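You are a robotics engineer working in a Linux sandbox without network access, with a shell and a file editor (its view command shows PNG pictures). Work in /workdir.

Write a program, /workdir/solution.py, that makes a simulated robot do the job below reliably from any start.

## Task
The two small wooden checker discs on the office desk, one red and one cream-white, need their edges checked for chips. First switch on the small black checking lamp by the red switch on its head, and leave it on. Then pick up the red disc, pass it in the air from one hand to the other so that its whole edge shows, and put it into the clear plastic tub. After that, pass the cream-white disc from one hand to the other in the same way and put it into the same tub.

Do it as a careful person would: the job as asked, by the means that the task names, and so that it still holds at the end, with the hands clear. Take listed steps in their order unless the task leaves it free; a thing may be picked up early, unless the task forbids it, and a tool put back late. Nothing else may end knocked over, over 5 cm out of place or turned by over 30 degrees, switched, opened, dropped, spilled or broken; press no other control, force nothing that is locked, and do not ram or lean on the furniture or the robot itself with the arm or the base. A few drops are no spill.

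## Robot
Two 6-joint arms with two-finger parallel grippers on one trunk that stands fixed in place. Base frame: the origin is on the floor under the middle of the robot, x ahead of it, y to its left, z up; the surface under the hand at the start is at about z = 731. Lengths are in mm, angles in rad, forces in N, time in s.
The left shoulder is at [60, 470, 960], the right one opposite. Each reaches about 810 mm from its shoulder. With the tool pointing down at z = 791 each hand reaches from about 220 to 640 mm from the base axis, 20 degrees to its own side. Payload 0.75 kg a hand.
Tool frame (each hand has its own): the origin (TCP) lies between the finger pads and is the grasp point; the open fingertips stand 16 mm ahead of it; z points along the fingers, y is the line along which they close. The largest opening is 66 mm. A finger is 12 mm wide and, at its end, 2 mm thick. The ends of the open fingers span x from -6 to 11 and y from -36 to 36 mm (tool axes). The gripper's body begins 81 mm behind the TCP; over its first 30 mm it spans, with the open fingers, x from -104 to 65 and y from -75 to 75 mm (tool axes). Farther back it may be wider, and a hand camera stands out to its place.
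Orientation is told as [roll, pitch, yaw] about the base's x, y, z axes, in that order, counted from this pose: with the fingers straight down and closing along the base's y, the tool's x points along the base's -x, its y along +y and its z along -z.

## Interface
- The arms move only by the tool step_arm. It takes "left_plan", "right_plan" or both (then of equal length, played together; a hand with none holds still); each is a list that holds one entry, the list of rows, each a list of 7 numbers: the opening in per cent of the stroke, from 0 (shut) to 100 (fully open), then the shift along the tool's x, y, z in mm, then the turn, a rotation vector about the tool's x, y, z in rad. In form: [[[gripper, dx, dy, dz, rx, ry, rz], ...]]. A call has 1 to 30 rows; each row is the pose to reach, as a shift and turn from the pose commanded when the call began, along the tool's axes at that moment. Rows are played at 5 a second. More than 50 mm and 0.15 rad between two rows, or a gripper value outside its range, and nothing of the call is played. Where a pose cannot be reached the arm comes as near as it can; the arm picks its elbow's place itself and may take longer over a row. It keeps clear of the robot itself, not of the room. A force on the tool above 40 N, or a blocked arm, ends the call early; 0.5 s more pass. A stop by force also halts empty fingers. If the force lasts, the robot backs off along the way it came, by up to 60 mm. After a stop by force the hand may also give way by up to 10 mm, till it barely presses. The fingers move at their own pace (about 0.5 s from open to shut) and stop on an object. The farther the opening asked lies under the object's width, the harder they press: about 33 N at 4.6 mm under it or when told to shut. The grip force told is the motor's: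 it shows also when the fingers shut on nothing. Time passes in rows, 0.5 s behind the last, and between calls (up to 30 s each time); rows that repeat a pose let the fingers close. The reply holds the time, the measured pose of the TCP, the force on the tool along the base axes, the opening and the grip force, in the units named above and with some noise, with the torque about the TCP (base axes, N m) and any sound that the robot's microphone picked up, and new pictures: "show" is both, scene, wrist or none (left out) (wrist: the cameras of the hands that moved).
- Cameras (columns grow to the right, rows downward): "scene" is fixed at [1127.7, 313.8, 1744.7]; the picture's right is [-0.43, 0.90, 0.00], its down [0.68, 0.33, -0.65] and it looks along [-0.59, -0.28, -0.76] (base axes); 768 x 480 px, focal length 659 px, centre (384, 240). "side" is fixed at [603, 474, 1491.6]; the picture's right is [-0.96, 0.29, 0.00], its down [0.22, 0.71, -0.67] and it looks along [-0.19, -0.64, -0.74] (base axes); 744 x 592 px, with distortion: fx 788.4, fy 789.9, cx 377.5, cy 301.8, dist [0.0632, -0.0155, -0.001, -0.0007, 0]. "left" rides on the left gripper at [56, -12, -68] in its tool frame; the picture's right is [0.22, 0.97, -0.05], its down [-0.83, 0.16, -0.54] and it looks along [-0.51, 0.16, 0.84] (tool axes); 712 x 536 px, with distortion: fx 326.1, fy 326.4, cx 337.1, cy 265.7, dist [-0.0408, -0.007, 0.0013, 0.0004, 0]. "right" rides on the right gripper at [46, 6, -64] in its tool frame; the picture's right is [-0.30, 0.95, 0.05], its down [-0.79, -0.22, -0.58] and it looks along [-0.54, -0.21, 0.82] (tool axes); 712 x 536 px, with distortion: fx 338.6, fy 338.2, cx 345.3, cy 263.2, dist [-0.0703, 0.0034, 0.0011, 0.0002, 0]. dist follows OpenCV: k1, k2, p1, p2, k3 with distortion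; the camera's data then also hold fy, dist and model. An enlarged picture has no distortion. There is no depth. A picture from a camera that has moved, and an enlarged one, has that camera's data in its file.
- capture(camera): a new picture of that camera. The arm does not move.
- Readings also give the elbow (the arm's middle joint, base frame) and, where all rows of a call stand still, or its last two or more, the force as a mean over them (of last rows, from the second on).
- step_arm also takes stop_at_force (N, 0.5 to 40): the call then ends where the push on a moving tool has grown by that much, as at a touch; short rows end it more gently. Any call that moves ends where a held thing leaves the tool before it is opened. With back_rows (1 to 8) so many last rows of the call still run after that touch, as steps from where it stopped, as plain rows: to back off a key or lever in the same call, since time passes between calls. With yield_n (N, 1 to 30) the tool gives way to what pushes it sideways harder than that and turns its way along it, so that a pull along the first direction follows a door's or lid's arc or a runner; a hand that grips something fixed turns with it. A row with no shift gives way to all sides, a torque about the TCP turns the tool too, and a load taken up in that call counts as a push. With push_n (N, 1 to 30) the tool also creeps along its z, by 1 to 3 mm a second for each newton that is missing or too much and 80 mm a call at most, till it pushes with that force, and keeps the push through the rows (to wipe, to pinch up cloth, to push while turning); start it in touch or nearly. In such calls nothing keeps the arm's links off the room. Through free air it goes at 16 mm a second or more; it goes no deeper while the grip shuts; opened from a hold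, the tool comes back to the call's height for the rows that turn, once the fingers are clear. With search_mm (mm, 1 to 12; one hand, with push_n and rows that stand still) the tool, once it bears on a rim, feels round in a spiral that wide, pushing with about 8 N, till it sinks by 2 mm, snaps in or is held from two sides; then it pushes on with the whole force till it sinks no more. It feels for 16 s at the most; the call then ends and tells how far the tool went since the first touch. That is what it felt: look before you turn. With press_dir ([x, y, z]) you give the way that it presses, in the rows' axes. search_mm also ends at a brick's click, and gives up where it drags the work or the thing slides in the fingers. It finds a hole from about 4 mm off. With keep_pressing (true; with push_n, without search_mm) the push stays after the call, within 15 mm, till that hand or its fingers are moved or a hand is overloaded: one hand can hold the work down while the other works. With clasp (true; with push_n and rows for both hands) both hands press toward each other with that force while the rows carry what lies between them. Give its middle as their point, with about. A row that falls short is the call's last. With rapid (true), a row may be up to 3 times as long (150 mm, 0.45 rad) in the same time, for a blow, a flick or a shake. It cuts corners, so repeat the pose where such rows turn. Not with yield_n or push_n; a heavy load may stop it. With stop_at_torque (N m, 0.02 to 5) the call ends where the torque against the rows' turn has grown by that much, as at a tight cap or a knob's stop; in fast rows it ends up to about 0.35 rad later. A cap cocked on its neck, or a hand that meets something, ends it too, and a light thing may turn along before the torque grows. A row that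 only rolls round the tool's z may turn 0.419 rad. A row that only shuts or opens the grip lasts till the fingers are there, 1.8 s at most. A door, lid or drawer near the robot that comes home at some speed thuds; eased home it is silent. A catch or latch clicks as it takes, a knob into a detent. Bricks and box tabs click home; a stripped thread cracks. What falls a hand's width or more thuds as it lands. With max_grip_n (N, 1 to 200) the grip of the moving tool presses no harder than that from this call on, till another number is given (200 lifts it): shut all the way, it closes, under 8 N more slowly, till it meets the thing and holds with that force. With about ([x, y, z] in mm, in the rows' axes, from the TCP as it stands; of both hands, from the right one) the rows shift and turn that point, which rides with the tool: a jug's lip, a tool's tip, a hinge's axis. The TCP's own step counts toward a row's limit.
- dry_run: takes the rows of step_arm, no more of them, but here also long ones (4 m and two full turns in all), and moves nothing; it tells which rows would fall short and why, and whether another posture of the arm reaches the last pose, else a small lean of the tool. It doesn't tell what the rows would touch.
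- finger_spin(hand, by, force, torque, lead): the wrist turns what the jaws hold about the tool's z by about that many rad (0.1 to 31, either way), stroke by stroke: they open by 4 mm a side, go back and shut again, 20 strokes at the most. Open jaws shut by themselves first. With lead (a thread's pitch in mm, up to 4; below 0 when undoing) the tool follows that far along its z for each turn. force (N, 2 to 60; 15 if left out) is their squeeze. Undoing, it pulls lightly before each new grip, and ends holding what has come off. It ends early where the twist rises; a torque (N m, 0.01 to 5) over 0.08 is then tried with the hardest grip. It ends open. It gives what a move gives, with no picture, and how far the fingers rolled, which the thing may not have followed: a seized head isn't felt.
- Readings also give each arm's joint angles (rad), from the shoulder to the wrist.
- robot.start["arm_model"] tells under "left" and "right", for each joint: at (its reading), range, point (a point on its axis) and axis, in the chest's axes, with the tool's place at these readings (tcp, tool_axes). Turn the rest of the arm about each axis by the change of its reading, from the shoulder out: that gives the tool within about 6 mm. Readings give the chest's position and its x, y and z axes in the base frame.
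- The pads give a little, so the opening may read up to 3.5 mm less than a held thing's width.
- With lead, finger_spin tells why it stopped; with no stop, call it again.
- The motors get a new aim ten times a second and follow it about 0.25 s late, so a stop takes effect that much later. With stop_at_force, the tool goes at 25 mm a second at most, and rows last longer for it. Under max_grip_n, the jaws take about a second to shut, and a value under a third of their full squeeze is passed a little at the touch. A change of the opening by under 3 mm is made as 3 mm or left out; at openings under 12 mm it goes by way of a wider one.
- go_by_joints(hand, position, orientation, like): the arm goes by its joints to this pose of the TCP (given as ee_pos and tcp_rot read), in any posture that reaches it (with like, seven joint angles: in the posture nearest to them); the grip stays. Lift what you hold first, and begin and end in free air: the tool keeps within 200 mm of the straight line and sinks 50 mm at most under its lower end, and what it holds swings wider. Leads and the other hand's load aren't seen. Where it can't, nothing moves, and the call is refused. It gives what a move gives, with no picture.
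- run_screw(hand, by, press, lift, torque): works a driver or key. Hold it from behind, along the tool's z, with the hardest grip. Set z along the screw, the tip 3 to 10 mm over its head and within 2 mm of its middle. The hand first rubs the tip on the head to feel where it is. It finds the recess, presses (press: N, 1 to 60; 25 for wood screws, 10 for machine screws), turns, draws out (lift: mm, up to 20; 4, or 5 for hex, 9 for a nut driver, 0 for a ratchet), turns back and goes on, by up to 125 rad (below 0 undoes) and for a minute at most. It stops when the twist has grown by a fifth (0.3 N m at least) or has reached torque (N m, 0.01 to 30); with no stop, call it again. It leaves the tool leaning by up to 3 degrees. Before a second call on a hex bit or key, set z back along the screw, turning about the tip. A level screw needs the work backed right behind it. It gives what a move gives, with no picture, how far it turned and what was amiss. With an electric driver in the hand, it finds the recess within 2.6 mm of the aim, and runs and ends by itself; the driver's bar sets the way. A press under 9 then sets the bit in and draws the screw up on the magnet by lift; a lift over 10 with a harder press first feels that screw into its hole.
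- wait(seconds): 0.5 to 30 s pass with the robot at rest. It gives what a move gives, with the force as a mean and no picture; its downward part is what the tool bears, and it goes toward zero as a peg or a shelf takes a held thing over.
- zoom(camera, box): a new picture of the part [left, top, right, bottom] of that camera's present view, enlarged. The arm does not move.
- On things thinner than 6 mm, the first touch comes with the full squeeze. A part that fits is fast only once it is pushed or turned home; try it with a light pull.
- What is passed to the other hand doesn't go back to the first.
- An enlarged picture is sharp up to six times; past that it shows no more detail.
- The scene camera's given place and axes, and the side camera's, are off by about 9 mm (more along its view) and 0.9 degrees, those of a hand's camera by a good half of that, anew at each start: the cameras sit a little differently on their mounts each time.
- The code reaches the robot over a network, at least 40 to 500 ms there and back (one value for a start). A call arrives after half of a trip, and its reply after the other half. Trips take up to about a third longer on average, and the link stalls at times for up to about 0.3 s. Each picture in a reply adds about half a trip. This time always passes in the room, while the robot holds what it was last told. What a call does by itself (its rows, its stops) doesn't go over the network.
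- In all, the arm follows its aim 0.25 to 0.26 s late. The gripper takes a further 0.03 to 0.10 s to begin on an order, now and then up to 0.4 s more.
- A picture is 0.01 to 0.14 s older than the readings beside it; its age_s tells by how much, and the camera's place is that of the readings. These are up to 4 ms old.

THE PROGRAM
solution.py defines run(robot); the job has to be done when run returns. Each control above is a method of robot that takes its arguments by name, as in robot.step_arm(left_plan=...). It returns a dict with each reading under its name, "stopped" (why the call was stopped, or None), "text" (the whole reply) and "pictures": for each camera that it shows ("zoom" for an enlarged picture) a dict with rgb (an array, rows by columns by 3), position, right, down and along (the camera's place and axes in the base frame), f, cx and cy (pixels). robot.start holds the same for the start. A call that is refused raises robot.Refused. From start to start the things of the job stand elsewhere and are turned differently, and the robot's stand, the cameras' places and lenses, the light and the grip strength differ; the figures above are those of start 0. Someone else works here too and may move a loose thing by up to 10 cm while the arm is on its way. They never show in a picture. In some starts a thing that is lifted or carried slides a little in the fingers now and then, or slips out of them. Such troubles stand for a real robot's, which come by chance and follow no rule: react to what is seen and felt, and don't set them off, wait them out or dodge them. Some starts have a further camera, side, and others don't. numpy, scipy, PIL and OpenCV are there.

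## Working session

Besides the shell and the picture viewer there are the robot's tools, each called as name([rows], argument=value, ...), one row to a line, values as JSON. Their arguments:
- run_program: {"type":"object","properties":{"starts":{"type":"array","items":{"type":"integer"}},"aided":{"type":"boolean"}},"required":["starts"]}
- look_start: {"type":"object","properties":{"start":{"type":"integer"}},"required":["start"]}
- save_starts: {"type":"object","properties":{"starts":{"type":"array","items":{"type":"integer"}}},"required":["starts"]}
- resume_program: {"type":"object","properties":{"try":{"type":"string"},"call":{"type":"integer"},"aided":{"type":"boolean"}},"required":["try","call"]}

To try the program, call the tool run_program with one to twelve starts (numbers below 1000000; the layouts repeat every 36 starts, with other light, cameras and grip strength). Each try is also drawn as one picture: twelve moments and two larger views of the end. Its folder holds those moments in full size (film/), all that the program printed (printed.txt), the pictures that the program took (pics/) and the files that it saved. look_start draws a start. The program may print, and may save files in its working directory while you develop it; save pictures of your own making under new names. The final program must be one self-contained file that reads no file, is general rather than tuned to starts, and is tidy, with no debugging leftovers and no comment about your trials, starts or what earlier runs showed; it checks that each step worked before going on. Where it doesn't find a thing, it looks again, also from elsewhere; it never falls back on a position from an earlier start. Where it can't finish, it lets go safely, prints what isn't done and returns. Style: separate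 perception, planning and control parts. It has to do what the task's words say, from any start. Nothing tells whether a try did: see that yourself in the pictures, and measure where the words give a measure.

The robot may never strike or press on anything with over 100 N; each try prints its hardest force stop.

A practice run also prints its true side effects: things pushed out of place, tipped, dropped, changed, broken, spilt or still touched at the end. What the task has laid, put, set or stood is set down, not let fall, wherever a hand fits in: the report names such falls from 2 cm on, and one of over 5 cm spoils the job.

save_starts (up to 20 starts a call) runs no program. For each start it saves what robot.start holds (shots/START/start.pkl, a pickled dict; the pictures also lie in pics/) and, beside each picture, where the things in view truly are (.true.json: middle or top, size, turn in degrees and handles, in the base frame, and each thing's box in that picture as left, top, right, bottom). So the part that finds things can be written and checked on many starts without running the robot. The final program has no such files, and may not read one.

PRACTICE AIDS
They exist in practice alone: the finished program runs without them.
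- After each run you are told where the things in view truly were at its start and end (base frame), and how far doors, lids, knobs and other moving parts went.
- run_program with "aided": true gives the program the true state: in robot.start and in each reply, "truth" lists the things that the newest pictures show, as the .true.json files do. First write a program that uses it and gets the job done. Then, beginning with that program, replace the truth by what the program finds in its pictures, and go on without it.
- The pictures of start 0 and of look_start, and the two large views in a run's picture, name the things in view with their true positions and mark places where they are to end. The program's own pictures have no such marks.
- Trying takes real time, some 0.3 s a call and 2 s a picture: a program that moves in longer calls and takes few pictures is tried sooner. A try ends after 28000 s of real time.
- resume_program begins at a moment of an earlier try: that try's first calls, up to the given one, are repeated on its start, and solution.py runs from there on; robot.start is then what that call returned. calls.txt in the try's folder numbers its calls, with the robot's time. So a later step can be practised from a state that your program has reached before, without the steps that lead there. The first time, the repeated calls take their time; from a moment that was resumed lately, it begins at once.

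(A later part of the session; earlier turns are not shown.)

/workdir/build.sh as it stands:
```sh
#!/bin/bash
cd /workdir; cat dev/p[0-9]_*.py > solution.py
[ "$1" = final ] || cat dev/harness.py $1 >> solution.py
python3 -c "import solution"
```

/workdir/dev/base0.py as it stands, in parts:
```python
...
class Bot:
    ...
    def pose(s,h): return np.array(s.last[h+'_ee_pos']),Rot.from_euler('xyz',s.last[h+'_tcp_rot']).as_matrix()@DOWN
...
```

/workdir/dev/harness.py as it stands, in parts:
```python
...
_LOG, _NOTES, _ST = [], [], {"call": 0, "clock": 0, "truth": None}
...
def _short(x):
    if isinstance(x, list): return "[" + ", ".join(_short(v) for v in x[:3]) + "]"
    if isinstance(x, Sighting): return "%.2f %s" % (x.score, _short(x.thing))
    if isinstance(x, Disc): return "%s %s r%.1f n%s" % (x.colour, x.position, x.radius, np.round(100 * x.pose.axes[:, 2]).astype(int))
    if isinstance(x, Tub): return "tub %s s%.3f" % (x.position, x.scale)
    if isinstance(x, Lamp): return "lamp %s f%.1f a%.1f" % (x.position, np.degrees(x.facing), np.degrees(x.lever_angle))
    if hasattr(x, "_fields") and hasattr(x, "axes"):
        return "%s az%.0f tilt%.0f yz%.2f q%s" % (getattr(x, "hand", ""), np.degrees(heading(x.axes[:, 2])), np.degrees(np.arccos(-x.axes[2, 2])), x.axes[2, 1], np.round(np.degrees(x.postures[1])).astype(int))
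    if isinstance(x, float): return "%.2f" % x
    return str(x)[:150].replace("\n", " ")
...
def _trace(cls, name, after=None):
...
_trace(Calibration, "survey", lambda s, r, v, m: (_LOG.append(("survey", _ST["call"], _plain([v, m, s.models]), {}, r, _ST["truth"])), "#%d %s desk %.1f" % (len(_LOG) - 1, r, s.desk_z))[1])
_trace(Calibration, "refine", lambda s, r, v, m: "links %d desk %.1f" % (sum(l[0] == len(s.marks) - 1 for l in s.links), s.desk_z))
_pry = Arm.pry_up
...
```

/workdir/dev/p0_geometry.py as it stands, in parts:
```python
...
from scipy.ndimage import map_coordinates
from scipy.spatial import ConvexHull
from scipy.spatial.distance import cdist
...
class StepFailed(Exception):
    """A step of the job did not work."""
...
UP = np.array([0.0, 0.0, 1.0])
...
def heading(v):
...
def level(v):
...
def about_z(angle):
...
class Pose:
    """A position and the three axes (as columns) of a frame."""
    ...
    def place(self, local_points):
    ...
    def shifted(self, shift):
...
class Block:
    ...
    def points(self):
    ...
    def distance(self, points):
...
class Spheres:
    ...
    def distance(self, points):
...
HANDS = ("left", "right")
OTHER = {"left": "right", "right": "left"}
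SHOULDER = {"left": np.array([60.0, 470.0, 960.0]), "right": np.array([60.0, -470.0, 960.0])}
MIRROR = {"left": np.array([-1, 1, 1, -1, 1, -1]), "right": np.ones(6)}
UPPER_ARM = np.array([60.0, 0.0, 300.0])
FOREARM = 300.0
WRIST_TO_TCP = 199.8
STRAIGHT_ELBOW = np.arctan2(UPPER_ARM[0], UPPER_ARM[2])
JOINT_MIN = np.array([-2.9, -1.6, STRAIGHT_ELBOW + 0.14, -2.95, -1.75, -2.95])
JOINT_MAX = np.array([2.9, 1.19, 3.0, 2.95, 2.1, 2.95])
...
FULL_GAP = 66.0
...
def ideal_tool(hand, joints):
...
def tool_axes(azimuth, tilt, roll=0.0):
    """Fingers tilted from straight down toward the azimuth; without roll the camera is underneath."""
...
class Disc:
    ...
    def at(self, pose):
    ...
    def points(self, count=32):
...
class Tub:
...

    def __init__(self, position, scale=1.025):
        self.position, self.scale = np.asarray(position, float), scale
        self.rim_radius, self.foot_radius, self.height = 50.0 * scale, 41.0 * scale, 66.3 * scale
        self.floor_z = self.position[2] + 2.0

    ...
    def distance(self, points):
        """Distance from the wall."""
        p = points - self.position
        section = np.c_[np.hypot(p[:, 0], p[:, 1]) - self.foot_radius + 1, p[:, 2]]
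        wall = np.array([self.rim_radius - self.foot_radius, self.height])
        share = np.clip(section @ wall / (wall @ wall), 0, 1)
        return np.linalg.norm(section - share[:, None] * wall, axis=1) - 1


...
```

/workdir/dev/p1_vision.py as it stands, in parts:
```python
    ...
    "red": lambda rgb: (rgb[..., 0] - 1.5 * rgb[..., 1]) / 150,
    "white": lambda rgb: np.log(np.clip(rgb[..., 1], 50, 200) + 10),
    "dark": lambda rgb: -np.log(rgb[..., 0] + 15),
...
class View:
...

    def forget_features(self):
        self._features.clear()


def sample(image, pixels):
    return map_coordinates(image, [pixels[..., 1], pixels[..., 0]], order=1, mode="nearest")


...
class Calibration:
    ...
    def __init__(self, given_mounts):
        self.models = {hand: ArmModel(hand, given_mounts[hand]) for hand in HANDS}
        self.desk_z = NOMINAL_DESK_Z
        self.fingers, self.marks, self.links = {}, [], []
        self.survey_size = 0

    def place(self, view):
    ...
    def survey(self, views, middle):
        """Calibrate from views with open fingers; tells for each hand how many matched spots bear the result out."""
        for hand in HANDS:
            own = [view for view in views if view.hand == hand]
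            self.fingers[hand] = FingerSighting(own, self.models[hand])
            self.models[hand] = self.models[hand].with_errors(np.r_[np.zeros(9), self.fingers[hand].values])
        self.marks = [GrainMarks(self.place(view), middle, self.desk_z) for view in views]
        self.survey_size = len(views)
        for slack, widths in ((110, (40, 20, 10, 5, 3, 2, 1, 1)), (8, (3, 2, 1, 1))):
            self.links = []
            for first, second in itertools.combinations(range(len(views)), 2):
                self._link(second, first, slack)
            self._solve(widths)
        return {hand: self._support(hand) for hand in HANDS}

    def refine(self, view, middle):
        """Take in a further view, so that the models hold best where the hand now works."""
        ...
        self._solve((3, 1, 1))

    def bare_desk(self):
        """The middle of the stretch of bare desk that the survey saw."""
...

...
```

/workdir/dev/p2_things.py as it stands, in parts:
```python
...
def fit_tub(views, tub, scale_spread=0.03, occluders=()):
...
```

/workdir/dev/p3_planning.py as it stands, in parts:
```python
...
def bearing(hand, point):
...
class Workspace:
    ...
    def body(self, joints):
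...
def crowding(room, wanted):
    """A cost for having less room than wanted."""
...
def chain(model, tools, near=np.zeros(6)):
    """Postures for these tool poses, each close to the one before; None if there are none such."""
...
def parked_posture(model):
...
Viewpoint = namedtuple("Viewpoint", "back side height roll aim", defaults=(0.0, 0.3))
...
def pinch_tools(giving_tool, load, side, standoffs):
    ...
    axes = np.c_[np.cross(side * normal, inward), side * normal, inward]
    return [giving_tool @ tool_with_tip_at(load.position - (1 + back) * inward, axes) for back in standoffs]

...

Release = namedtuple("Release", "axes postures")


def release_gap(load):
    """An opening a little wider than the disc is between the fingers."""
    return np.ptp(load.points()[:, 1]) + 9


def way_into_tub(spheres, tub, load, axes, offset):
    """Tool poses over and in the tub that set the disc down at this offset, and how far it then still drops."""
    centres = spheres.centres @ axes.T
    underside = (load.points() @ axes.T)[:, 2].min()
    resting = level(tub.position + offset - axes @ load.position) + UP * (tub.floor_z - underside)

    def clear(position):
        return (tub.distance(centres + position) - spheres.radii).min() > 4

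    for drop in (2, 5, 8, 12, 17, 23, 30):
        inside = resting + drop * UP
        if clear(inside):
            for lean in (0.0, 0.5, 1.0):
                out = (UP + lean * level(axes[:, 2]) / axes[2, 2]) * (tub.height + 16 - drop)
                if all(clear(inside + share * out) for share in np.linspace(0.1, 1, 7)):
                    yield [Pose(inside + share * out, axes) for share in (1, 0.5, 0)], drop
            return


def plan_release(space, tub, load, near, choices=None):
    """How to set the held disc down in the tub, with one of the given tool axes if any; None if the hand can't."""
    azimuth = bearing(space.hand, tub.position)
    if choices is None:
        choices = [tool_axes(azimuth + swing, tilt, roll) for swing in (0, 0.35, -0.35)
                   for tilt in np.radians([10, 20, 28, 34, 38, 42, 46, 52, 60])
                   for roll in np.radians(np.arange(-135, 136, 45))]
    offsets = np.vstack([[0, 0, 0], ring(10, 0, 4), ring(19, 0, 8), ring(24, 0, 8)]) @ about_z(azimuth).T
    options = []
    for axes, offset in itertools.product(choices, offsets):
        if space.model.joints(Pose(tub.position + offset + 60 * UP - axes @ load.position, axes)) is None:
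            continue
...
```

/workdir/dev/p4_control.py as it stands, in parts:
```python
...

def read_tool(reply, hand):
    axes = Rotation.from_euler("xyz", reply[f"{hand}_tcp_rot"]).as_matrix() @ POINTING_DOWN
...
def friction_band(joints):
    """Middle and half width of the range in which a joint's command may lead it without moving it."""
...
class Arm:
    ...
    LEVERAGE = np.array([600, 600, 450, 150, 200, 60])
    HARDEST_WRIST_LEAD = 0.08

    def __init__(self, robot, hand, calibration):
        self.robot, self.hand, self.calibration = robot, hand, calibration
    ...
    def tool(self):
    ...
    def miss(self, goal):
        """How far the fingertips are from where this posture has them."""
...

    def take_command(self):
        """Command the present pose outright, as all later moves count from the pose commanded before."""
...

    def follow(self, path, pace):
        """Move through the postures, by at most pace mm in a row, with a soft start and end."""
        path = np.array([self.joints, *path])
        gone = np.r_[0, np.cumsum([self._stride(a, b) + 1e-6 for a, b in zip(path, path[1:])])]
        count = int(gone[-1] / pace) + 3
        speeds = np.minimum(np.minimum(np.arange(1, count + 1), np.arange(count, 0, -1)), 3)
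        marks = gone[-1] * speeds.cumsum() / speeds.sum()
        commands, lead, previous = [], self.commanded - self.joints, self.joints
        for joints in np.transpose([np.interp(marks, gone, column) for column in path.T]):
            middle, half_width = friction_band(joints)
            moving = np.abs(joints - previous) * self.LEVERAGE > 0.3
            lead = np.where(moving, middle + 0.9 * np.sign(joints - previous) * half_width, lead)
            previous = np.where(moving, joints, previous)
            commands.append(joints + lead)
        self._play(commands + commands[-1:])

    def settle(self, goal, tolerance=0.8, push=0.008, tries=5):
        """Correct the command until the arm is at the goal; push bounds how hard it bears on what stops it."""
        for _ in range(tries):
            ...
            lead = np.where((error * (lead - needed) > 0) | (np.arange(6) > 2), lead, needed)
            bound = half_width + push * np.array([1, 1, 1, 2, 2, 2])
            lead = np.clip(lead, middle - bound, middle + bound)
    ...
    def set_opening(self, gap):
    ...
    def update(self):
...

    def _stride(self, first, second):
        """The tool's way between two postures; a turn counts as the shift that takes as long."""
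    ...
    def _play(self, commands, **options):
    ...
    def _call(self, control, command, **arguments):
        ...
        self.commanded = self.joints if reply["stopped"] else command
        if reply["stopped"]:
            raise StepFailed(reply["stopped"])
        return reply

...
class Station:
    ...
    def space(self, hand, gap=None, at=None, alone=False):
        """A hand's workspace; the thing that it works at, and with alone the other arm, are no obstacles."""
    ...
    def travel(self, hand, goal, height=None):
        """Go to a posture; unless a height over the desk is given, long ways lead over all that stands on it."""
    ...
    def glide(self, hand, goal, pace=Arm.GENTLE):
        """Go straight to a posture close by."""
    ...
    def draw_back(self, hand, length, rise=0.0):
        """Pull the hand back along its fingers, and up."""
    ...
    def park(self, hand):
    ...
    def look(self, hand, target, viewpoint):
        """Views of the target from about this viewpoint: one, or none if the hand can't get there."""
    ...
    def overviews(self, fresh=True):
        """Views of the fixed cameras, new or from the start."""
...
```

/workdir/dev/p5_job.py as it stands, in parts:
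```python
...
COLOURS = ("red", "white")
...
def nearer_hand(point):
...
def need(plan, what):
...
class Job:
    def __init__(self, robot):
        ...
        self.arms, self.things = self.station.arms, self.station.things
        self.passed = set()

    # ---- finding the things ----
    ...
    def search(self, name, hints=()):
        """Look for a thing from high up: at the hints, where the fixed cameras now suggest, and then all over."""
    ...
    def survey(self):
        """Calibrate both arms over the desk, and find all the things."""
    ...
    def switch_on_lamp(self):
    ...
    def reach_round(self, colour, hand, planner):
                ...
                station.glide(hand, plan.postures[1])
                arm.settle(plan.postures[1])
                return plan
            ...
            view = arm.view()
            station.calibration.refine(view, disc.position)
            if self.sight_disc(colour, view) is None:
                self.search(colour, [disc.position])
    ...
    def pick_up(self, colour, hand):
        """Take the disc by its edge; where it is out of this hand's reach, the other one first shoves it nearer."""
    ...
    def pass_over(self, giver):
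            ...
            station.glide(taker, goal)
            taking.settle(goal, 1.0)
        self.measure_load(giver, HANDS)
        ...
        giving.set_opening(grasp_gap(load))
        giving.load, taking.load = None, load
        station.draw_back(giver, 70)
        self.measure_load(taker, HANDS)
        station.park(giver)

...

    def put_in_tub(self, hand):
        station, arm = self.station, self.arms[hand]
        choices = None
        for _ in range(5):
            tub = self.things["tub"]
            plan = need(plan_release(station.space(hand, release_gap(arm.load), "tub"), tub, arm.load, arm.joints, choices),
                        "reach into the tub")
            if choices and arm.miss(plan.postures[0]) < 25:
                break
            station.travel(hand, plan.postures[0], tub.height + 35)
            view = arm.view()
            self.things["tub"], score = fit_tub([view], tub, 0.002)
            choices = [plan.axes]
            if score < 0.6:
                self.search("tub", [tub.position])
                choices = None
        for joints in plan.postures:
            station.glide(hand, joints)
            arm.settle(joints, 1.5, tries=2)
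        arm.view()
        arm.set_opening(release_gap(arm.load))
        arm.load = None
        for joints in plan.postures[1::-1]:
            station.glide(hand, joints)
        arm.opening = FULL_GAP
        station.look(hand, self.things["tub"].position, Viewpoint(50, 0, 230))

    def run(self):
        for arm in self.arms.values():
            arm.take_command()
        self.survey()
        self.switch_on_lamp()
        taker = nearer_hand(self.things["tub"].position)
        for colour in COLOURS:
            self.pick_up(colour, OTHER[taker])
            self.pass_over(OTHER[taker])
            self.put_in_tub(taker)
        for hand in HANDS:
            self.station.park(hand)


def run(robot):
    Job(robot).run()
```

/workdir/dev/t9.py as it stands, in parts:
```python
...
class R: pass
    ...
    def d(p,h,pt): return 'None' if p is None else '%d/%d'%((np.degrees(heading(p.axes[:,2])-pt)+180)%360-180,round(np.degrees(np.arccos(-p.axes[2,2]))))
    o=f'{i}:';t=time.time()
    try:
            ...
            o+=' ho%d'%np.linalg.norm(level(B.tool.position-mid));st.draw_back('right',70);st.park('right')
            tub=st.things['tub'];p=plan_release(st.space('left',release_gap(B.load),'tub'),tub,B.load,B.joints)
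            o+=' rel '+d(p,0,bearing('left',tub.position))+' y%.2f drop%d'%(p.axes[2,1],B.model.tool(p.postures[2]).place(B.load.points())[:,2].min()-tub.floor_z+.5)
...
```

View /tmp/a.png

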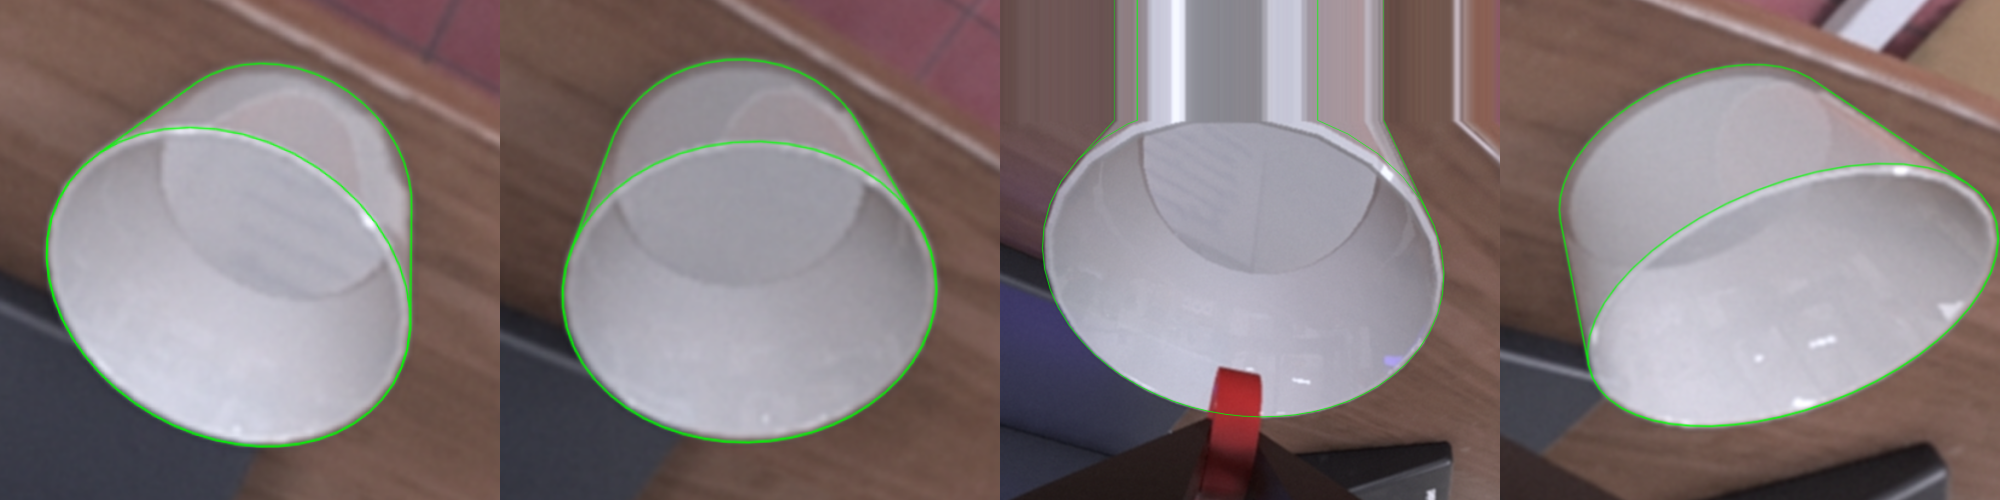

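```bash
cd /workdir && cat > dev/x1.py <<'EOF'
def _run(robot):
    job=Job(robot);st=job.station
    for a in job.arms.values():a.take_command()
    st.park('right');a=job.arms['left']
    az=0.95
    a.follow([np.array([az,.75,.9,0,.6,0])],30)
    for e in (.9,.8,.7,.6,.5,.42,.34,.42,.5,.6,.7,.8,.9,.34,.9):
        q=np.array([az,1.33-.2-(e-.2)/2,e,0,.9,0])
        try:a.follow([q],7)
        except StepFailed as x:print('STOP',str(x)[:90])
        print(e,'F %.0f'%np.linalg.norm(_ST['left']),'miss %.1f'%a.miss(q),1000*(a.joints-q))
    print({k:[j['range'] for j in v['joints']] if 'joints' in v else list(v) for k,v in robot.start['arm_model'].items() if k=='left'})
EOF
./build.sh dev/x1.py
```

```text
(no output)
```

run_program(starts=[0,7,13])

```text
start 0: the program ran to its end; ended at 44 s after 19 calls; force stops 0; side effects: none; picture: runs/010_start0/film.png
truly, at the start (base frame, mm): bill lamp switch middle [610.0, -124.0, 877.0], turned to -25.0 degrees (shut -25.0, open 25.0); checker middle [450.0, -137.0, 736.0], turned 31.0 degrees; clear deli tub middle [620.0, 86.0, 764.0], turned -90.0 degrees; checker middle [411.0, -204.0, 736.0], turned 41.0 degrees
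truly, at the end (base frame, mm): bill lamp switch middle [610.0, -124.0, 877.0], turned to -25.0 degrees (shut -25.0, open 25.0); checker middle [450.0, -137.0, 736.0], turned 31.0 degrees; clear deli tub middle [620.0, 86.0, 764.0], turned -90.0 degrees; checker middle [411.0, -204.0, 736.0], turned 41.0 degrees; spare knob middle [595.0, -597.0, 974.0], turned -161.0 degrees; rubber foot middle [522.0, -678.0, 897.0], turned -110.0 degrees; top right spares cabinet drawer middle [534.0, -694.0, 979.0], slid to 0.0 (shut 0.0, open 125.0); top office desk drawer middle [391.0, -355.0, 600.0], slid to 0.0 (shut 0.0, open 525.0); second right spares cabinet drawer middle [534.0, -694.0, 906.0], slid to 0.0 (shut 0.0, open 125.0)
truly, parts that move: bill lamp switch turns from -25 (shut) to 25 (open) degrees: -25 at the start, -25 to -25 on the way, -25 at the end; top right spares cabinet drawer slides from 0 (shut) to 125 (open) mm: 0 at the start, 0 to 0 on the way, 0 at the end; second right spares cabinet drawer slides from 0 (shut) to 125 (open) mm: 0 at the start, 0 to 0 on the way, 0 at the end; top office desk drawer slides from 0 (shut) to 525 (open) mm: 0 at the start, 0 to 0 on the way, 0 at the end
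0.9 F 20 miss 2.4 [-0.1 -2.2 -4.   0.1  5.8 -0.2]
0.8 F 29 miss 1.8 [-0.6  0.9 -6.7  0.4  4.4 -0.8]
0.7 F 7 miss 2.2 [ 0.2  0.1 -7.5 -0.9  7.   1.5]
0.6 F 29 miss 2.0 [ 1.4 -3.5  3.2  2.9  2.9 -4.5]
0.5 F 21 miss 1.6 [  1.5   3.1 -12.7  -5.5  13.3   3.8]
0.42 F 27 miss 1.3 [-0.  -5.   5.7  0.8  3.   0.9]
0.34 F 15 miss 2.7 [  0.4  26.2 -60.4  -1.9  32.9   3.4]
0.42 F 22 miss 1.5 [-1.  -4.5 11.  -3.3 -5.8  0.7]
0.5 F 31 miss 1.6 [-0.7  1.9 -1.3  2.4  4.  -5.7]
0.6 F 33 miss 1.7 [ 0.5 -0.   3.6  4.6 -1.9 -4.8]
0.7 F 10 miss 2.3 [-1.  -2.9  6.4  1.2  4.1  3.2]
0.8 F 33 miss 2.0 [-0.4 -4.2 10.4 -4.1 -3.5  7.1]
0.9 F 31 miss 1.6 [ 1.  -2.   3.   1.3  3.6 -2.5]
0.34 F 12 miss 1.5 [ 0.  -2.5 -0.9 -1.3  7.6  3.5]
0.9 F 29 miss 1.2 [-0.   0.9 -2.2 -2.7 -2.   5. ]
{'left': ['at', 'range', 'point', 'axis', 'slides', 'tcp', 'tool_axes']}
calls 19 clock 43.6

start 7: the program ran to its end; ended at 46 s after 19 calls; force stops 0; side effects: none; picture: runs/010_start7/film.png
truly, at the start (base frame, mm): bill lamp switch middle [622.0, -51.0, 876.0], turned to -25.0 degrees (shut -25.0, open 25.0); checker middle [508.0, -240.0, 735.0], turned -127.0 degrees; clear deli tub middle [699.0, 264.0, 763.0], turned -140.0 degrees; checker middle [572.0, -87.0, 735.0], turned 168.0 degrees
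truly, at the end (base frame, mm): bill lamp switch middle [622.0, -51.0, 876.0], turned to -25.0 degrees (shut -25.0, open 25.0); checker middle [508.0, -240.0, 735.0], turned -127.0 degrees; clear deli tub middle [699.0, 264.0, 763.0], turned -140.0 degrees; checker middle [572.0, -87.0, 735.0], turned 168.0 degrees; top office desk drawer middle [437.0, -310.0, 599.0], slid to 0.0 (shut 0.0, open 525.0)
truly, parts that move: bill lamp switch turns from -25 (shut) to 25 (open) degrees: -25 at the start, -25 to -25 on the way, -25 at the end; top office desk drawer slides from 0 (shut) to 525 (open) mm: 0 at the start, 0 to 0 on the way, 0 at the end; top left spares cabinet drawer slides from 0 (shut) to 125 (open) mm: 0 at the start, 0 to 0 on the way, 0 at the end
0.9 F 5 miss 3.1 [-1.2 -4.   1.6  1.5 -7.  -2.8]
0.8 F 5 miss 2.2 [  1.3   2.2 -11.1  -5.1   9.6   1.8]
0.7 F 28 miss 1.3 [-0.9 -2.8  1.4  1.5  5.  -2.5]
0.6 F 28 miss 1.0 [-0.3 -4.1  8.1 -1.1 -2.3 -1.9]
0.5 F 32 miss 1.1 [-0.6 -0.2 -4.1  3.   8.1 -2.3]
0.42 F 19 miss 2.2 [-0.3 -2.2 -4.   0.2  8.9 -0.3]
0.34 F 7 miss 2.3 [  0.9   8.8 -23.9  -3.3  13.    2.6]
0.42 F 27 miss 2.8 [ -0.4 -22.8  50.9   1.5 -26.2   0.8]
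0.5 F 24 miss 2.3 [-2.  -9.9 22.4  7.2 -7.8 -3. ]
0.6 F 38 miss 4.1 [-1.  -4.1 15.  -0.9 -1.2 -1. ]
0.7 F 23 miss 2.8 [ 0.6  1.9  1.7 -1.3  4.1  2.1]
0.8 F 34 miss 2.2 [-1.3 -2.8 11.6  2.1 -8.1 -0.8]
0.9 F 31 miss 2.8 [-1.1  3.2 -1.3 -2.4  6.7 -0.3]
0.34 F 17 miss 2.0 [  0.7  15.9 -39.2  -2.8  25.3   8.2]
0.9 F 31 miss 1.7 [-1.2  6.2 -7.1  4.   2.5 -4.4]
{'left': ['at', 'range', 'point', 'axis', 'slides', 'tcp', 'tool_axes']}
calls 19 clock 45.7

start 13: the program ran to its end; ended at 42 s after 19 calls; force stops 0; side effects: none; picture: runs/010_start13/film.png
truly, at the start (base frame, mm): bill lamp switch middle [621.0, -71.0, 885.0], turned to -25.0 degrees (shut -25.0, open 25.0); checker middle [298.0, -127.0, 744.0], turned -86.0 degrees; clear deli tub middle [673.0, 173.0, 773.0], turned -132.0 degrees; checker middle [562.0, -206.0, 744.0], turned -44.0 degrees; top office desk drawer middle [421.0, -318.0, 609.0], slid to 0.0 (shut 0.0, open 525.0)
truly, at the end (base frame, mm): bill lamp switch middle [621.0, -71.0, 885.0], turned to -25.0 degrees (shut -25.0, open 25.0); checker middle [298.0, -127.0, 744.0], turned -86.0 degrees; clear deli tub middle [673.0, 173.0, 773.0], turned -132.0 degrees; checker middle [562.0, -206.0, 744.0], turned -44.0 degrees; top office desk drawer middle [421.0, -318.0, 609.0], slid to 0.0 (shut 0.0, open 525.0); top right spares cabinet drawer middle [589.0, -645.0, 987.0], slid to 0.0 (shut 0.0, open 125.0)
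truly, parts that move: bill lamp switch turns from -25 (shut) to 25 (open) degrees: -25 at the start, -25 to -25 on the way, -25 at the end; top office desk drawer slides from 0 (shut) to 525 (open) mm: 0 at the start, 0 to 0 on the way, 0 at the end; top left spares cabinet drawer slides from 0 (shut) to 125 (open) mm: 0 at the start, 0 to 0 on the way, 0 at the end; top right spares cabinet drawer slides from 0 (shut) to 125 (open) mm: 0 at the start, 0 to 0 on the way, 0 at the end
0.9 F 21 miss 2.6 [ 1.4 -3.7 -0.1 -0.1  0.4 -3. ]
0.8 F 26 miss 2.3 [-1.2 -5.3  5.1  6.8  7.8 -1.9]
0.7 F 30 miss 1.8 [-0.2 -3.4  0.9 -0.   2.1 -2.5]
0.6 F 31 miss 1.8 [ 0.9 -6.1  6.4 -4.9  2.4  7.6]
0.5 F 19 miss 1.9 [ 0.4 -4.1  2.3  3.   4.5 -0.1]
0.42 F 29 miss 1.8 [-0.4  1.1 -8.1 -1.3  7.7 -0.1]
0.34 F 21 miss 2.8 [-1.  -7.3 20.3  0.9 -7.3 -1.2]
0.42 F 30 miss 2.5 [ -0.3  -7.8  21.5  -2.1 -11.   -1. ]
0.5 F 35 miss 1.6 [ 0.9  1.5 -0.1 -2.4  3.1  1.4]
0.6 F 34 miss 2.1 [-1.8 -3.3 10.   7.1 -2.  -2.7]
0.7 F 36 miss 2.4 [ 0.2  0.4  2.8 -1.9  4.4  0.5]
0.8 F 32 miss 0.5 [ 0.7 -0.6  2.1 -0.5 -1.9  0.9]
0.9 F 6 miss 3.3 [ 0.3 -3.8 11.2 -0.2  1.2  0.3]
0.34 F 22 miss 1.5 [-1.5  1.1 -7.3  4.9 13.8 -4.7]
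0.9 F 12 miss 1.7 [ 2.  -0.1  3.8 -6.6 -0.1  7.5]
{'left': ['at', 'range', 'point', 'axis', 'slides', 'tcp', 'tool_axes']}
calls 19 clock 42.3
```

```bash
cd /workdir && cat > dev/t8.py <<'EOF'
exec(open('dev/lib.py').read())
from scipy.optimize import least_squares
D=[]
for st in (7,10,13):
    log=pickle.load(open(f'runs/004_start{st}/log.pkl','rb'))
    for tag,r in log:
        if 'left_ee_pos' in r:
            for h in HANDS:D.append((h,np.delete(r[h+'_joint angles'],2),np.array(r[h+'_ee_pos']),np.array(r['chest position']),np.array(r['chest axes'])))
print(log[0][1]['arm_model']['left']['range']);print(np.array(log[0][1]['arm_model']['left']['point']).tolist())
print(np.mean([d[3] for d in D],0),np.std([d[3] for d in D],0),1000*np.std([d[4] for d in D],0).ravel())
def res(x,ch):
    global UPPER_ARM,FOREARM,WRIST_TO_TCP,SHOULDER
    UPPER_ARM=np.array([x[0],0,x[1]]);FOREARM=x[2];WRIST_TO_TCP=x[3];SHOULDER={'left':np.array([x[4],x[5],x[6]]),'right':np.array([x[4],-x[5],x[6]])}
    return np.concatenate([(((ideal_tool(h,q).position-[0,0,960])@A+c) if ch else ideal_tool(h,q).position)-p for h,q,p,c,A in D])
x0=[60,300,300,199.8,60,470,960]
for ch in(0,1):
    f=least_squares(res,x0,args=(ch,));print(ch,res(x0,ch).std(),f.x,f.fun.std())
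EOF
python3 dev/t8.py
```

```text
[[-3.05433, 3.05433], [-1.81514, 1.22173], [0.0, 0.0], [0.03491, 3.10669], [-3.05433, 3.05433], [-1.8326, 2.19911], [-3.05433, 3.05433]]
[[60.0, 470.0, -48.0], [60.0, 470.0, 0.0], [60.0, 470.0, 0.0], [153.4, 349.5, 265.2], [275.9, 191.4, 268.6], [337.1, 112.4, 270.3], [336.3, 113.7, 165.5]]
[ -0.13   0.07 960.  ] [0.05 0.05 0.08] [0.   0.02 0.   0.02 0.   0.   0.   0.   0.  ]
0 0.36348041388131913 [ 59.6  299.78 300.11 199.83  59.97 470.04 960.28] 0.2944735846575936
1 0.3445713406448757 [ 59.59 299.83 300.2  199.83  60.04 470.08 960.26] 0.2988982483403382
```

```bash
cd /workdir && python3 - <<'EOF'
def sub(s,a,b):
    assert a in s,a
    return s.replace(a,b)
def cut(s,a,b,new):
    i=s.index(a);j=s.index(b,i) if b else len(s);return s[:i]+new+s[j:]
open('dev/ed.py','w').write('''def sub(s,a,b):
    assert a in s,a
    return s.replace(a,b)
def cut(s,a,b,new):
    i=s.index(a);j=s.index(b,i) if b else len(s);return s[:i]+new+s[j:]
import glob
class F:
    def __init__(s,n):s.p=glob.glob(f'/workdir/dev/{n}*.py')[0];s.s=open(s.p).read()
    def sub(s,a,b):s.s=sub(s.s,a,b);open(s.p,'w').write(s.s);return s
    def cut(s,a,b,n):s.s=cut(s.s,a,b,n);open(s.p,'w').write(s.s);return s
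''')
exec(open('dev/ed.py').read())
f=F('p0')
f.sub("UPPER_ARM = np.array([60.0,","UPPER_ARM = np.array([59.55,").sub("[60.0, 470.0","[59.9, 470.0").sub("[60.0, -470.0","[59.9, -470.0")
f.sub("STRAIGHT_ELBOW + 0.14","STRAIGHT_ELBOW + 0.22")
f.sub("50.0 * scale, 41.0 * scale, 66.3 * scale","51.8 * scale, 42.0 * scale, 65.8 * scale").sub("self.position[2] + 2.0","self.position[2] + 4.5").sub("scale=1.025","scale=1.02")
f.sub("self.foot_radius + 1, p","self.foot_radius + 1.5, p").sub("* wall, axis=1) - 1\n","* wall, axis=1) - 1.5\n")
f=F('p1')
f.cut("    def refine(self","    def bare_desk","")
f.sub("        self.survey_size = 0\n","").sub("        self.survey_size = len(views)\n","")
f.sub(""", self.desk_z)
                 for link in self.links if link[0] < self.survey_size]""",", self.desk_z) for link in self.links]")
f.sub("(8, (3, 2, 1, 1))","(8, (3, 3, 2, 2, 1, 1))")
f.cut("\n    def forget_features","\n\ndef sample","")
f.sub('''"white": lambda rgb: np.log(np.clip(rgb[..., 1], 50, 200) + 10),''','''"white": lambda rgb: np.stack([np.log(np.clip(rgb[..., 1], 50, 200) + 10), (rgb[..., 1] - rgb[..., 2]) / 50]),''')
f=F('p0').sub("from scipy.spatial import ConvexHull","from scipy.optimize import differential_evolution\nfrom scipy.spatial import ConvexHull")
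f=F('p3')
f.cut('Release = namedtuple',None,'''def release_gap(load):
    """An opening a little wider than the disc is between the fingers."""
    return np.ptp(load.points()[:, 1]) + 7


def plan_release(space, tub, contents, load):
    """Tool poses over the tub and in it that set the held disc down as low as can be; None if the hand can't."""
    azimuth = bearing(space.hand, tub.position)
    hand, disc = space.hand_spheres, load.points(16)

    def way_in(swing, tilt, roll, outward, aside, drop, lean):
        axes = tool_axes(azimuth + swing, tilt, roll)
        inside = level(tub.position + about_z(azimuth) @ [outward, aside, 0] - axes @ load.position)
        inside[2] = tub.floor_z + drop - (disc @ axes[2]).min()
        out = (UP + lean * level(axes[:, 2]) / axes[2, 2]) * (tub.height + 14 - drop)
        return [Pose(inside + out, axes), Pose(inside, axes)]

    def cost(values):
        over, inside = way_in(*values)
        postures = chain(space.model, [over, inside])
        if postures is None:
            return 1000 - 100 * values[1]
        passing = np.linspace(inside.position, over.position, 6)[:, None] + hand.centres @ inside.axes.T
        wall = (tub.distance(passing.reshape(-1, 3)).reshape(6, -1) - hand.radii).min()
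        beside = min((other.distance(passing[0]).min() for other in contents), default=np.inf)
        stays_on_edge = np.clip(1 - abs(inside.axes[2] @ load.pose.axes[:, 2]) / 0.4, 0, 0.5)
        return (values[5] / 4 + 2 * crowding(wall, 7) + crowding(beside, 5) + 2 * stays_on_edge
                + crowding(min(map(space.clearance, postures)), 15) + 0.3 * max(map(strain, postures)))

    bounds = [(-0.6, 0.6), (0, 1.1), (-2.9, 2.9), (-25, 28), (-25, 25), (2, 36), (0, 1.2)]
    best = differential_evolution(cost, bounds, popsize=10, maxiter=60, tol=0, seed=0, polish=False)
    return way_in(*best.x) if best.fun < 30 else None


''')
f=F('p4')
f.cut("    def follow(self","    def settle",'''    def follow(self, path, pace):
        """Move through the postures, by at most pace mm in a row.

        At a long reach the joints' friction alone can pass for a push; a move that is stopped there goes on.
        """
        for tries_left in (2, 1, 0):
            try:
                return self._play(self._commands(path, pace))
            except Stopped:
                if not tries_left or self.joints[2] > self.LONG_REACH or self.has_lost_load():
                    raise
                path = path[np.argmin([self.miss(joints) for joints in path]):]
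                pace = min(pace, self.STEADY) * 0.7

''')
f.sub('''    def _stride(self''','''    def _commands(self, path, pace):
        """One command for each row, with a soft start and end; each leads its posture by the joints' friction."""
        path = np.array([self.joints, *path])
        gone = np.r_[0, np.cumsum([self._stride(a, b) + 1e-6 for a, b in zip(path, path[1:])])]
        count = int(gone[-1] / pace) + 3
        speeds = np.minimum(np.minimum(np.arange(1, count + 1), np.arange(count, 0, -1)), 3)
        marks = gone[-1] * speeds.cumsum() / speeds.sum()
        commands, lead, previous = [], self.commanded - self.joints, self.joints
        for joints in np.transpose([np.interp(marks, gone, column) for column in path.T]):
            middle, half_width = friction_band(joints)
            moving = np.abs(joints - previous) * self.LEVERAGE > 0.3
            lead = np.where(moving, middle + np.sign(joints - previous) * half_width, lead)
            previous = np.where(moving, joints, previous)
            commands.append(joints + lead)
        return commands + commands[-1:]

    def _stride(self''')
f.sub("    HARDEST_WRIST_LEAD = 0.08\n","    HARDEST_WRIST_LEAD = 0.08\n    LONG_REACH = 1.25\n")
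f.sub('''        if reply["stopped"]:
            raise StepFailed(reply["stopped"])
''','''        if self.has_lost_load():
            raise StepFailed(f"the {self.load.colour} disc slipped from the {self.hand} hand")
        if reply["stopped"]:
            raise Stopped(reply["stopped"])
''').sub(" or self.has_lost_load():\n                    raise",":\n                    raise")
f.sub('''    def take_command''','''    def has_lost_load(self):
        return self.load is not None and self.gap < 2.5

    def take_command''')
f.sub('''def read_tool(''','''class Stopped(StepFailed):
    """A move ended early."""


def read_tool(''')
f.sub("tolerance=0.8, push=0.008, tries=5","tolerance, tries=4").sub("; push bounds how hard it bears on what stops it",", without bearing hard on what stops it").sub("half_width + push * np.array([1, 1, 1, 2, 2, 2])","half_width + [0.008, 0.008, 0.008, 0.016, 0.016, 0.016]")
f=F('p5')
f.sub("arm.settle(plan.postures[1])","arm.settle(plan.postures[1], 1.2)").sub("            station.calibration.refine(view, disc.position)\n","")
f.sub("taking.settle(goal, 1.0)","taking.settle(goal, 1.3 + standoff / 10)")
f.cut("    def put_in_tub","def run(robot)",'''    def put_in_tub(self, hand):
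        station, arm = self.station, self.arms[hand]
        for _ in range(5):
            tub = self.things["tub"]
            tools = need(plan_release(station.space(hand, release_gap(arm.load), "tub", alone=True), tub, self.contents, arm.load),
                         "reach into the tub")
            station.travel(hand, chain(arm.model, tools)[0], tub.height + 35)
            view = arm.view()
            self.things["tub"], score = fit_tub([view], tub, 0.002)
            shift = self.things["tub"].position - tub.position
            if score < 0.6:
                self.search("tub", [tub.position])
            elif np.linalg.norm(shift) < 8:
                break
        over, inside = chain(arm.model, [tool.shifted(shift) for tool in tools]) or chain(arm.model, tools)
        station.glide(hand, inside)
        arm.settle(inside, 2.5, tries=2)
        arm.view()
        load, arm.load = arm.load, None
        arm.set_opening(release_gap(load))
        self.contents.append(load.at(arm.tool @ load.pose))
        station.glide(hand, over)
        arm.opening = FULL_GAP
        for side in (50, -50):
            fit_tub(station.look(hand, self.things["tub"].position, Viewpoint(30, side, 260, aim=0.45)), self.things["tub"])

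    def move_disc(self, colour):
        taker = nearer_hand(self.things["tub"].position)
        giver = OTHER[taker]
        for attempt in range(4):
            try:
                hand = taker if colour in self.passed else giver
                if not self.arms[hand].load:
                    if colour not in self.things:
                        self.search(colour, [self.lost_at])
                    self.pick_up(colour, hand)
                if colour not in self.passed:
                    self.pass_over(giver)
                return self.put_in_tub(taker)
            except StepFailed as trouble:
                print(trouble)
                for hand, arm in self.arms.items():
                    if arm.has_lost_load():
                        self.lost_at = level(arm.tool.position) + self.station.desk_z * UP
                        print(arm.tool.position)
                        arm.load = None
                        arm.view()
                        self.station.overviews()
                    if not arm.load and arm.miss(parked_posture(arm.model)) > 40:
                        self.station.draw_back(hand, 50, 20)
                        arm.set_opening(FULL_GAP)

    def run(self):
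        for arm in self.arms.values():
            arm.take_command()
        self.survey()
        self.switch_on_lamp()
        for colour in COLOURS:
            self.move_disc(colour)
        for hand in HANDS:
            self.station.park(hand)


''')
f.sub("        self.passed = set()\n","        self.passed, self.contents = set(), []\n")
f.sub("        giving.load, taking.load = None, load\n","        giving.load, taking.load = None, load\n        taking.update()\n        self.passed.add(load.colour)\n")
f=F('harness')
f.cut('_trace(Calibration, "refine"','_pry = ','')
f.sub('''    if isinstance(x, float)''','''    if isinstance(x, Pose): return "%s az%.0f tilt%.0f xz%.2f yz%.2f" % (x.position, np.degrees(heading(x.axes[:, 2])), np.degrees(np.arccos(-x.axes[2, 2])), x.axes[2, 0], x.axes[2, 1])
    if isinstance(x, float)''')
f=F('t9')
f.cut("            tub=st.things['tub']","    except","""            tub=st.things['tub'];p=plan_release(st.space('left',release_gap(B.load),'tub',True),tub,cont,B.load);cont=[B.load.at(Pose(level(p[1].place(B.load.position))+(tub.floor_z+4.5)*UP))]
            q=chain(B.model,p);sp=st.space('left',release_gap(B.load),'tub',True);b=sp.body(q[1])
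            o+=' rel@%d '%np.linalg.norm(level(tub.position-SHOULDER['left']))+d(p[1],0,bearing('left',tub.position))+' q5=%d y%.2f drop%d w%.1f'%(np.degrees(q[1][5]),p[1].axes[2,1],p[1].place(B.load.points())[:,2].min()-tub.floor_z+.5,(tub.distance(b.centres)-b.radii).min())
            st.travel('left',q[0],tub.height+35);B.load=None;st.park('left')
""").sub("o=f'{i}:'","cont=[];o=f'{i}:'")
EOF
./build.sh; export OMP_NUM_THREADS=1; (python3 dev/t9.py 0 2 7 1 3 4 & python3 dev/t9.py 5 6 9 10 11 12; wait)
```

```text
5: 5 5 flip r45/88 e1.34 | red 0/10 ho26 rel@723 5/37 q5=8 y0.02 drop30 w6.8 | white 0/30 ho26 rel@723 -2/36 q5=-4 y0.00 drop30 w6.6 6s
0: 5 5 flip r45/88 e1.32 | red 0/30 ho10 rel@679 5/30 q5=-91 y0.49 drop15 w6.4 | white 0/30 ho10 rel@679 2/30 q5=4 y-0.00 drop14 w6.8 7s
6: 5 5 flip l0/88 e1.31 | red 0/30 ho24 rel@642 -1/22 q5=91 y-0.37 drop2 w6.7 | white 0/30 ho24 rel@642 3/27 q5=-87 y0.45 drop14 w7.2 8s
2: 5 5 flip l0/88 e2.33 | red 0/30 ho21 rel@392 22/22 q5=-29 y0.38 drop2 w6.9 | white 0/45 ho21 rel@392 -30/14 q5=-36 y-0.04 drop2 w6.8 9s
7: 5 5 flip l0/88 e0.99 | red 0/30 ho36 rel@671 -1/27 q5=95 y-0.46 drop12 w6.2 | white 0/35 ho36 rel@671 3/29 q5=0 y0.04 drop14 w6.8 8s
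9: 5 5 flip l0/88 e1.22 | red 0/30 ho21 rel@643 4/23 q5=101 y-0.39 drop2 w6.8 | white 0/30 ho21 rel@643 -1/28 q5=95 y-0.46 drop14 w7.3 9s
1: 5 5 flip l0/88 e1.13 | red 0/30 ho14 rel@647 -8/24 q5=-102 y0.40 drop2 w6.6 | white 0/30 ho14 rel@647 -3/29 q5=-103 y0.48 drop14 w7.0 9s
10: 5 5 flip l0/88 e1.11 | red 0/30 ho36 rel@645 -6/23 q5=-103 y0.40 drop2 w6.8 | white 0/30 ho36 rel@645 3/28 q5=100 y-0.47 drop14 w7.1 9s
11: 5 5 flip l0/88 e1.24 | red 0/30 ho12 rel@644 -4/22 q5=-95 y0.37 drop2 w6.7 | white 0/30 ho12 rel@644 0/27 q5=-97 y0.46 drop14 w7.1 8s
3: 5 5 flip r15/88 e1.12 | red 0/10 ho22 rel@639 6/23 q5=101 y-0.38 drop2 w6.7 | white 0/30 ho25 rel@639 -8/26 q5=-115 y0.43 drop14 w7.6 9s
12: 5 5 flip l0/88 e0.92 | red 0/30 ho13 rel@654 2/24 q5=97 y-0.41 drop2 w6.6 | white 0/30 ho13 rel@654 -4/29 q5=-94 y0.49 drop14 w7.1 8s
4: 5 5 flip l0/88 e1.39 | red 0/30 ho7 rel@592 2/24 q5=89 y-0.40 drop2 w6.8 | white 0/30 ho7 rel@592 -32/7 q5=99 y-0.08 drop2 w7.0 9s
```

```bash
cd /workdir && python3 - <<'EOF'
exec(open('dev/ed.py').read())
F('p3').sub("crowding(wall, 7)","crowding(wall, 5.5)").sub("(1 + back) * inward","(2.5 + back) * inward")
EOF
./build.sh; cat > n.sh <<'EOF'
#!/bin/bash
# n.sh dir [from] [to] [regex]
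awk -v a=${2:-0} -v b=${3:-9999} '$1>=a && $1<=b' /workdir/runs/$1/notes.txt | grep -E "${4:-.}" | sed 's/dq\[[^]]*\]//; s/n\[  0   0 100\]//g; s/([0-9.]*s)$//; s/  */ /g' | cut -c1-${W:-170}
EOF
chmod +x n.sh
```

```text
(no output)
```

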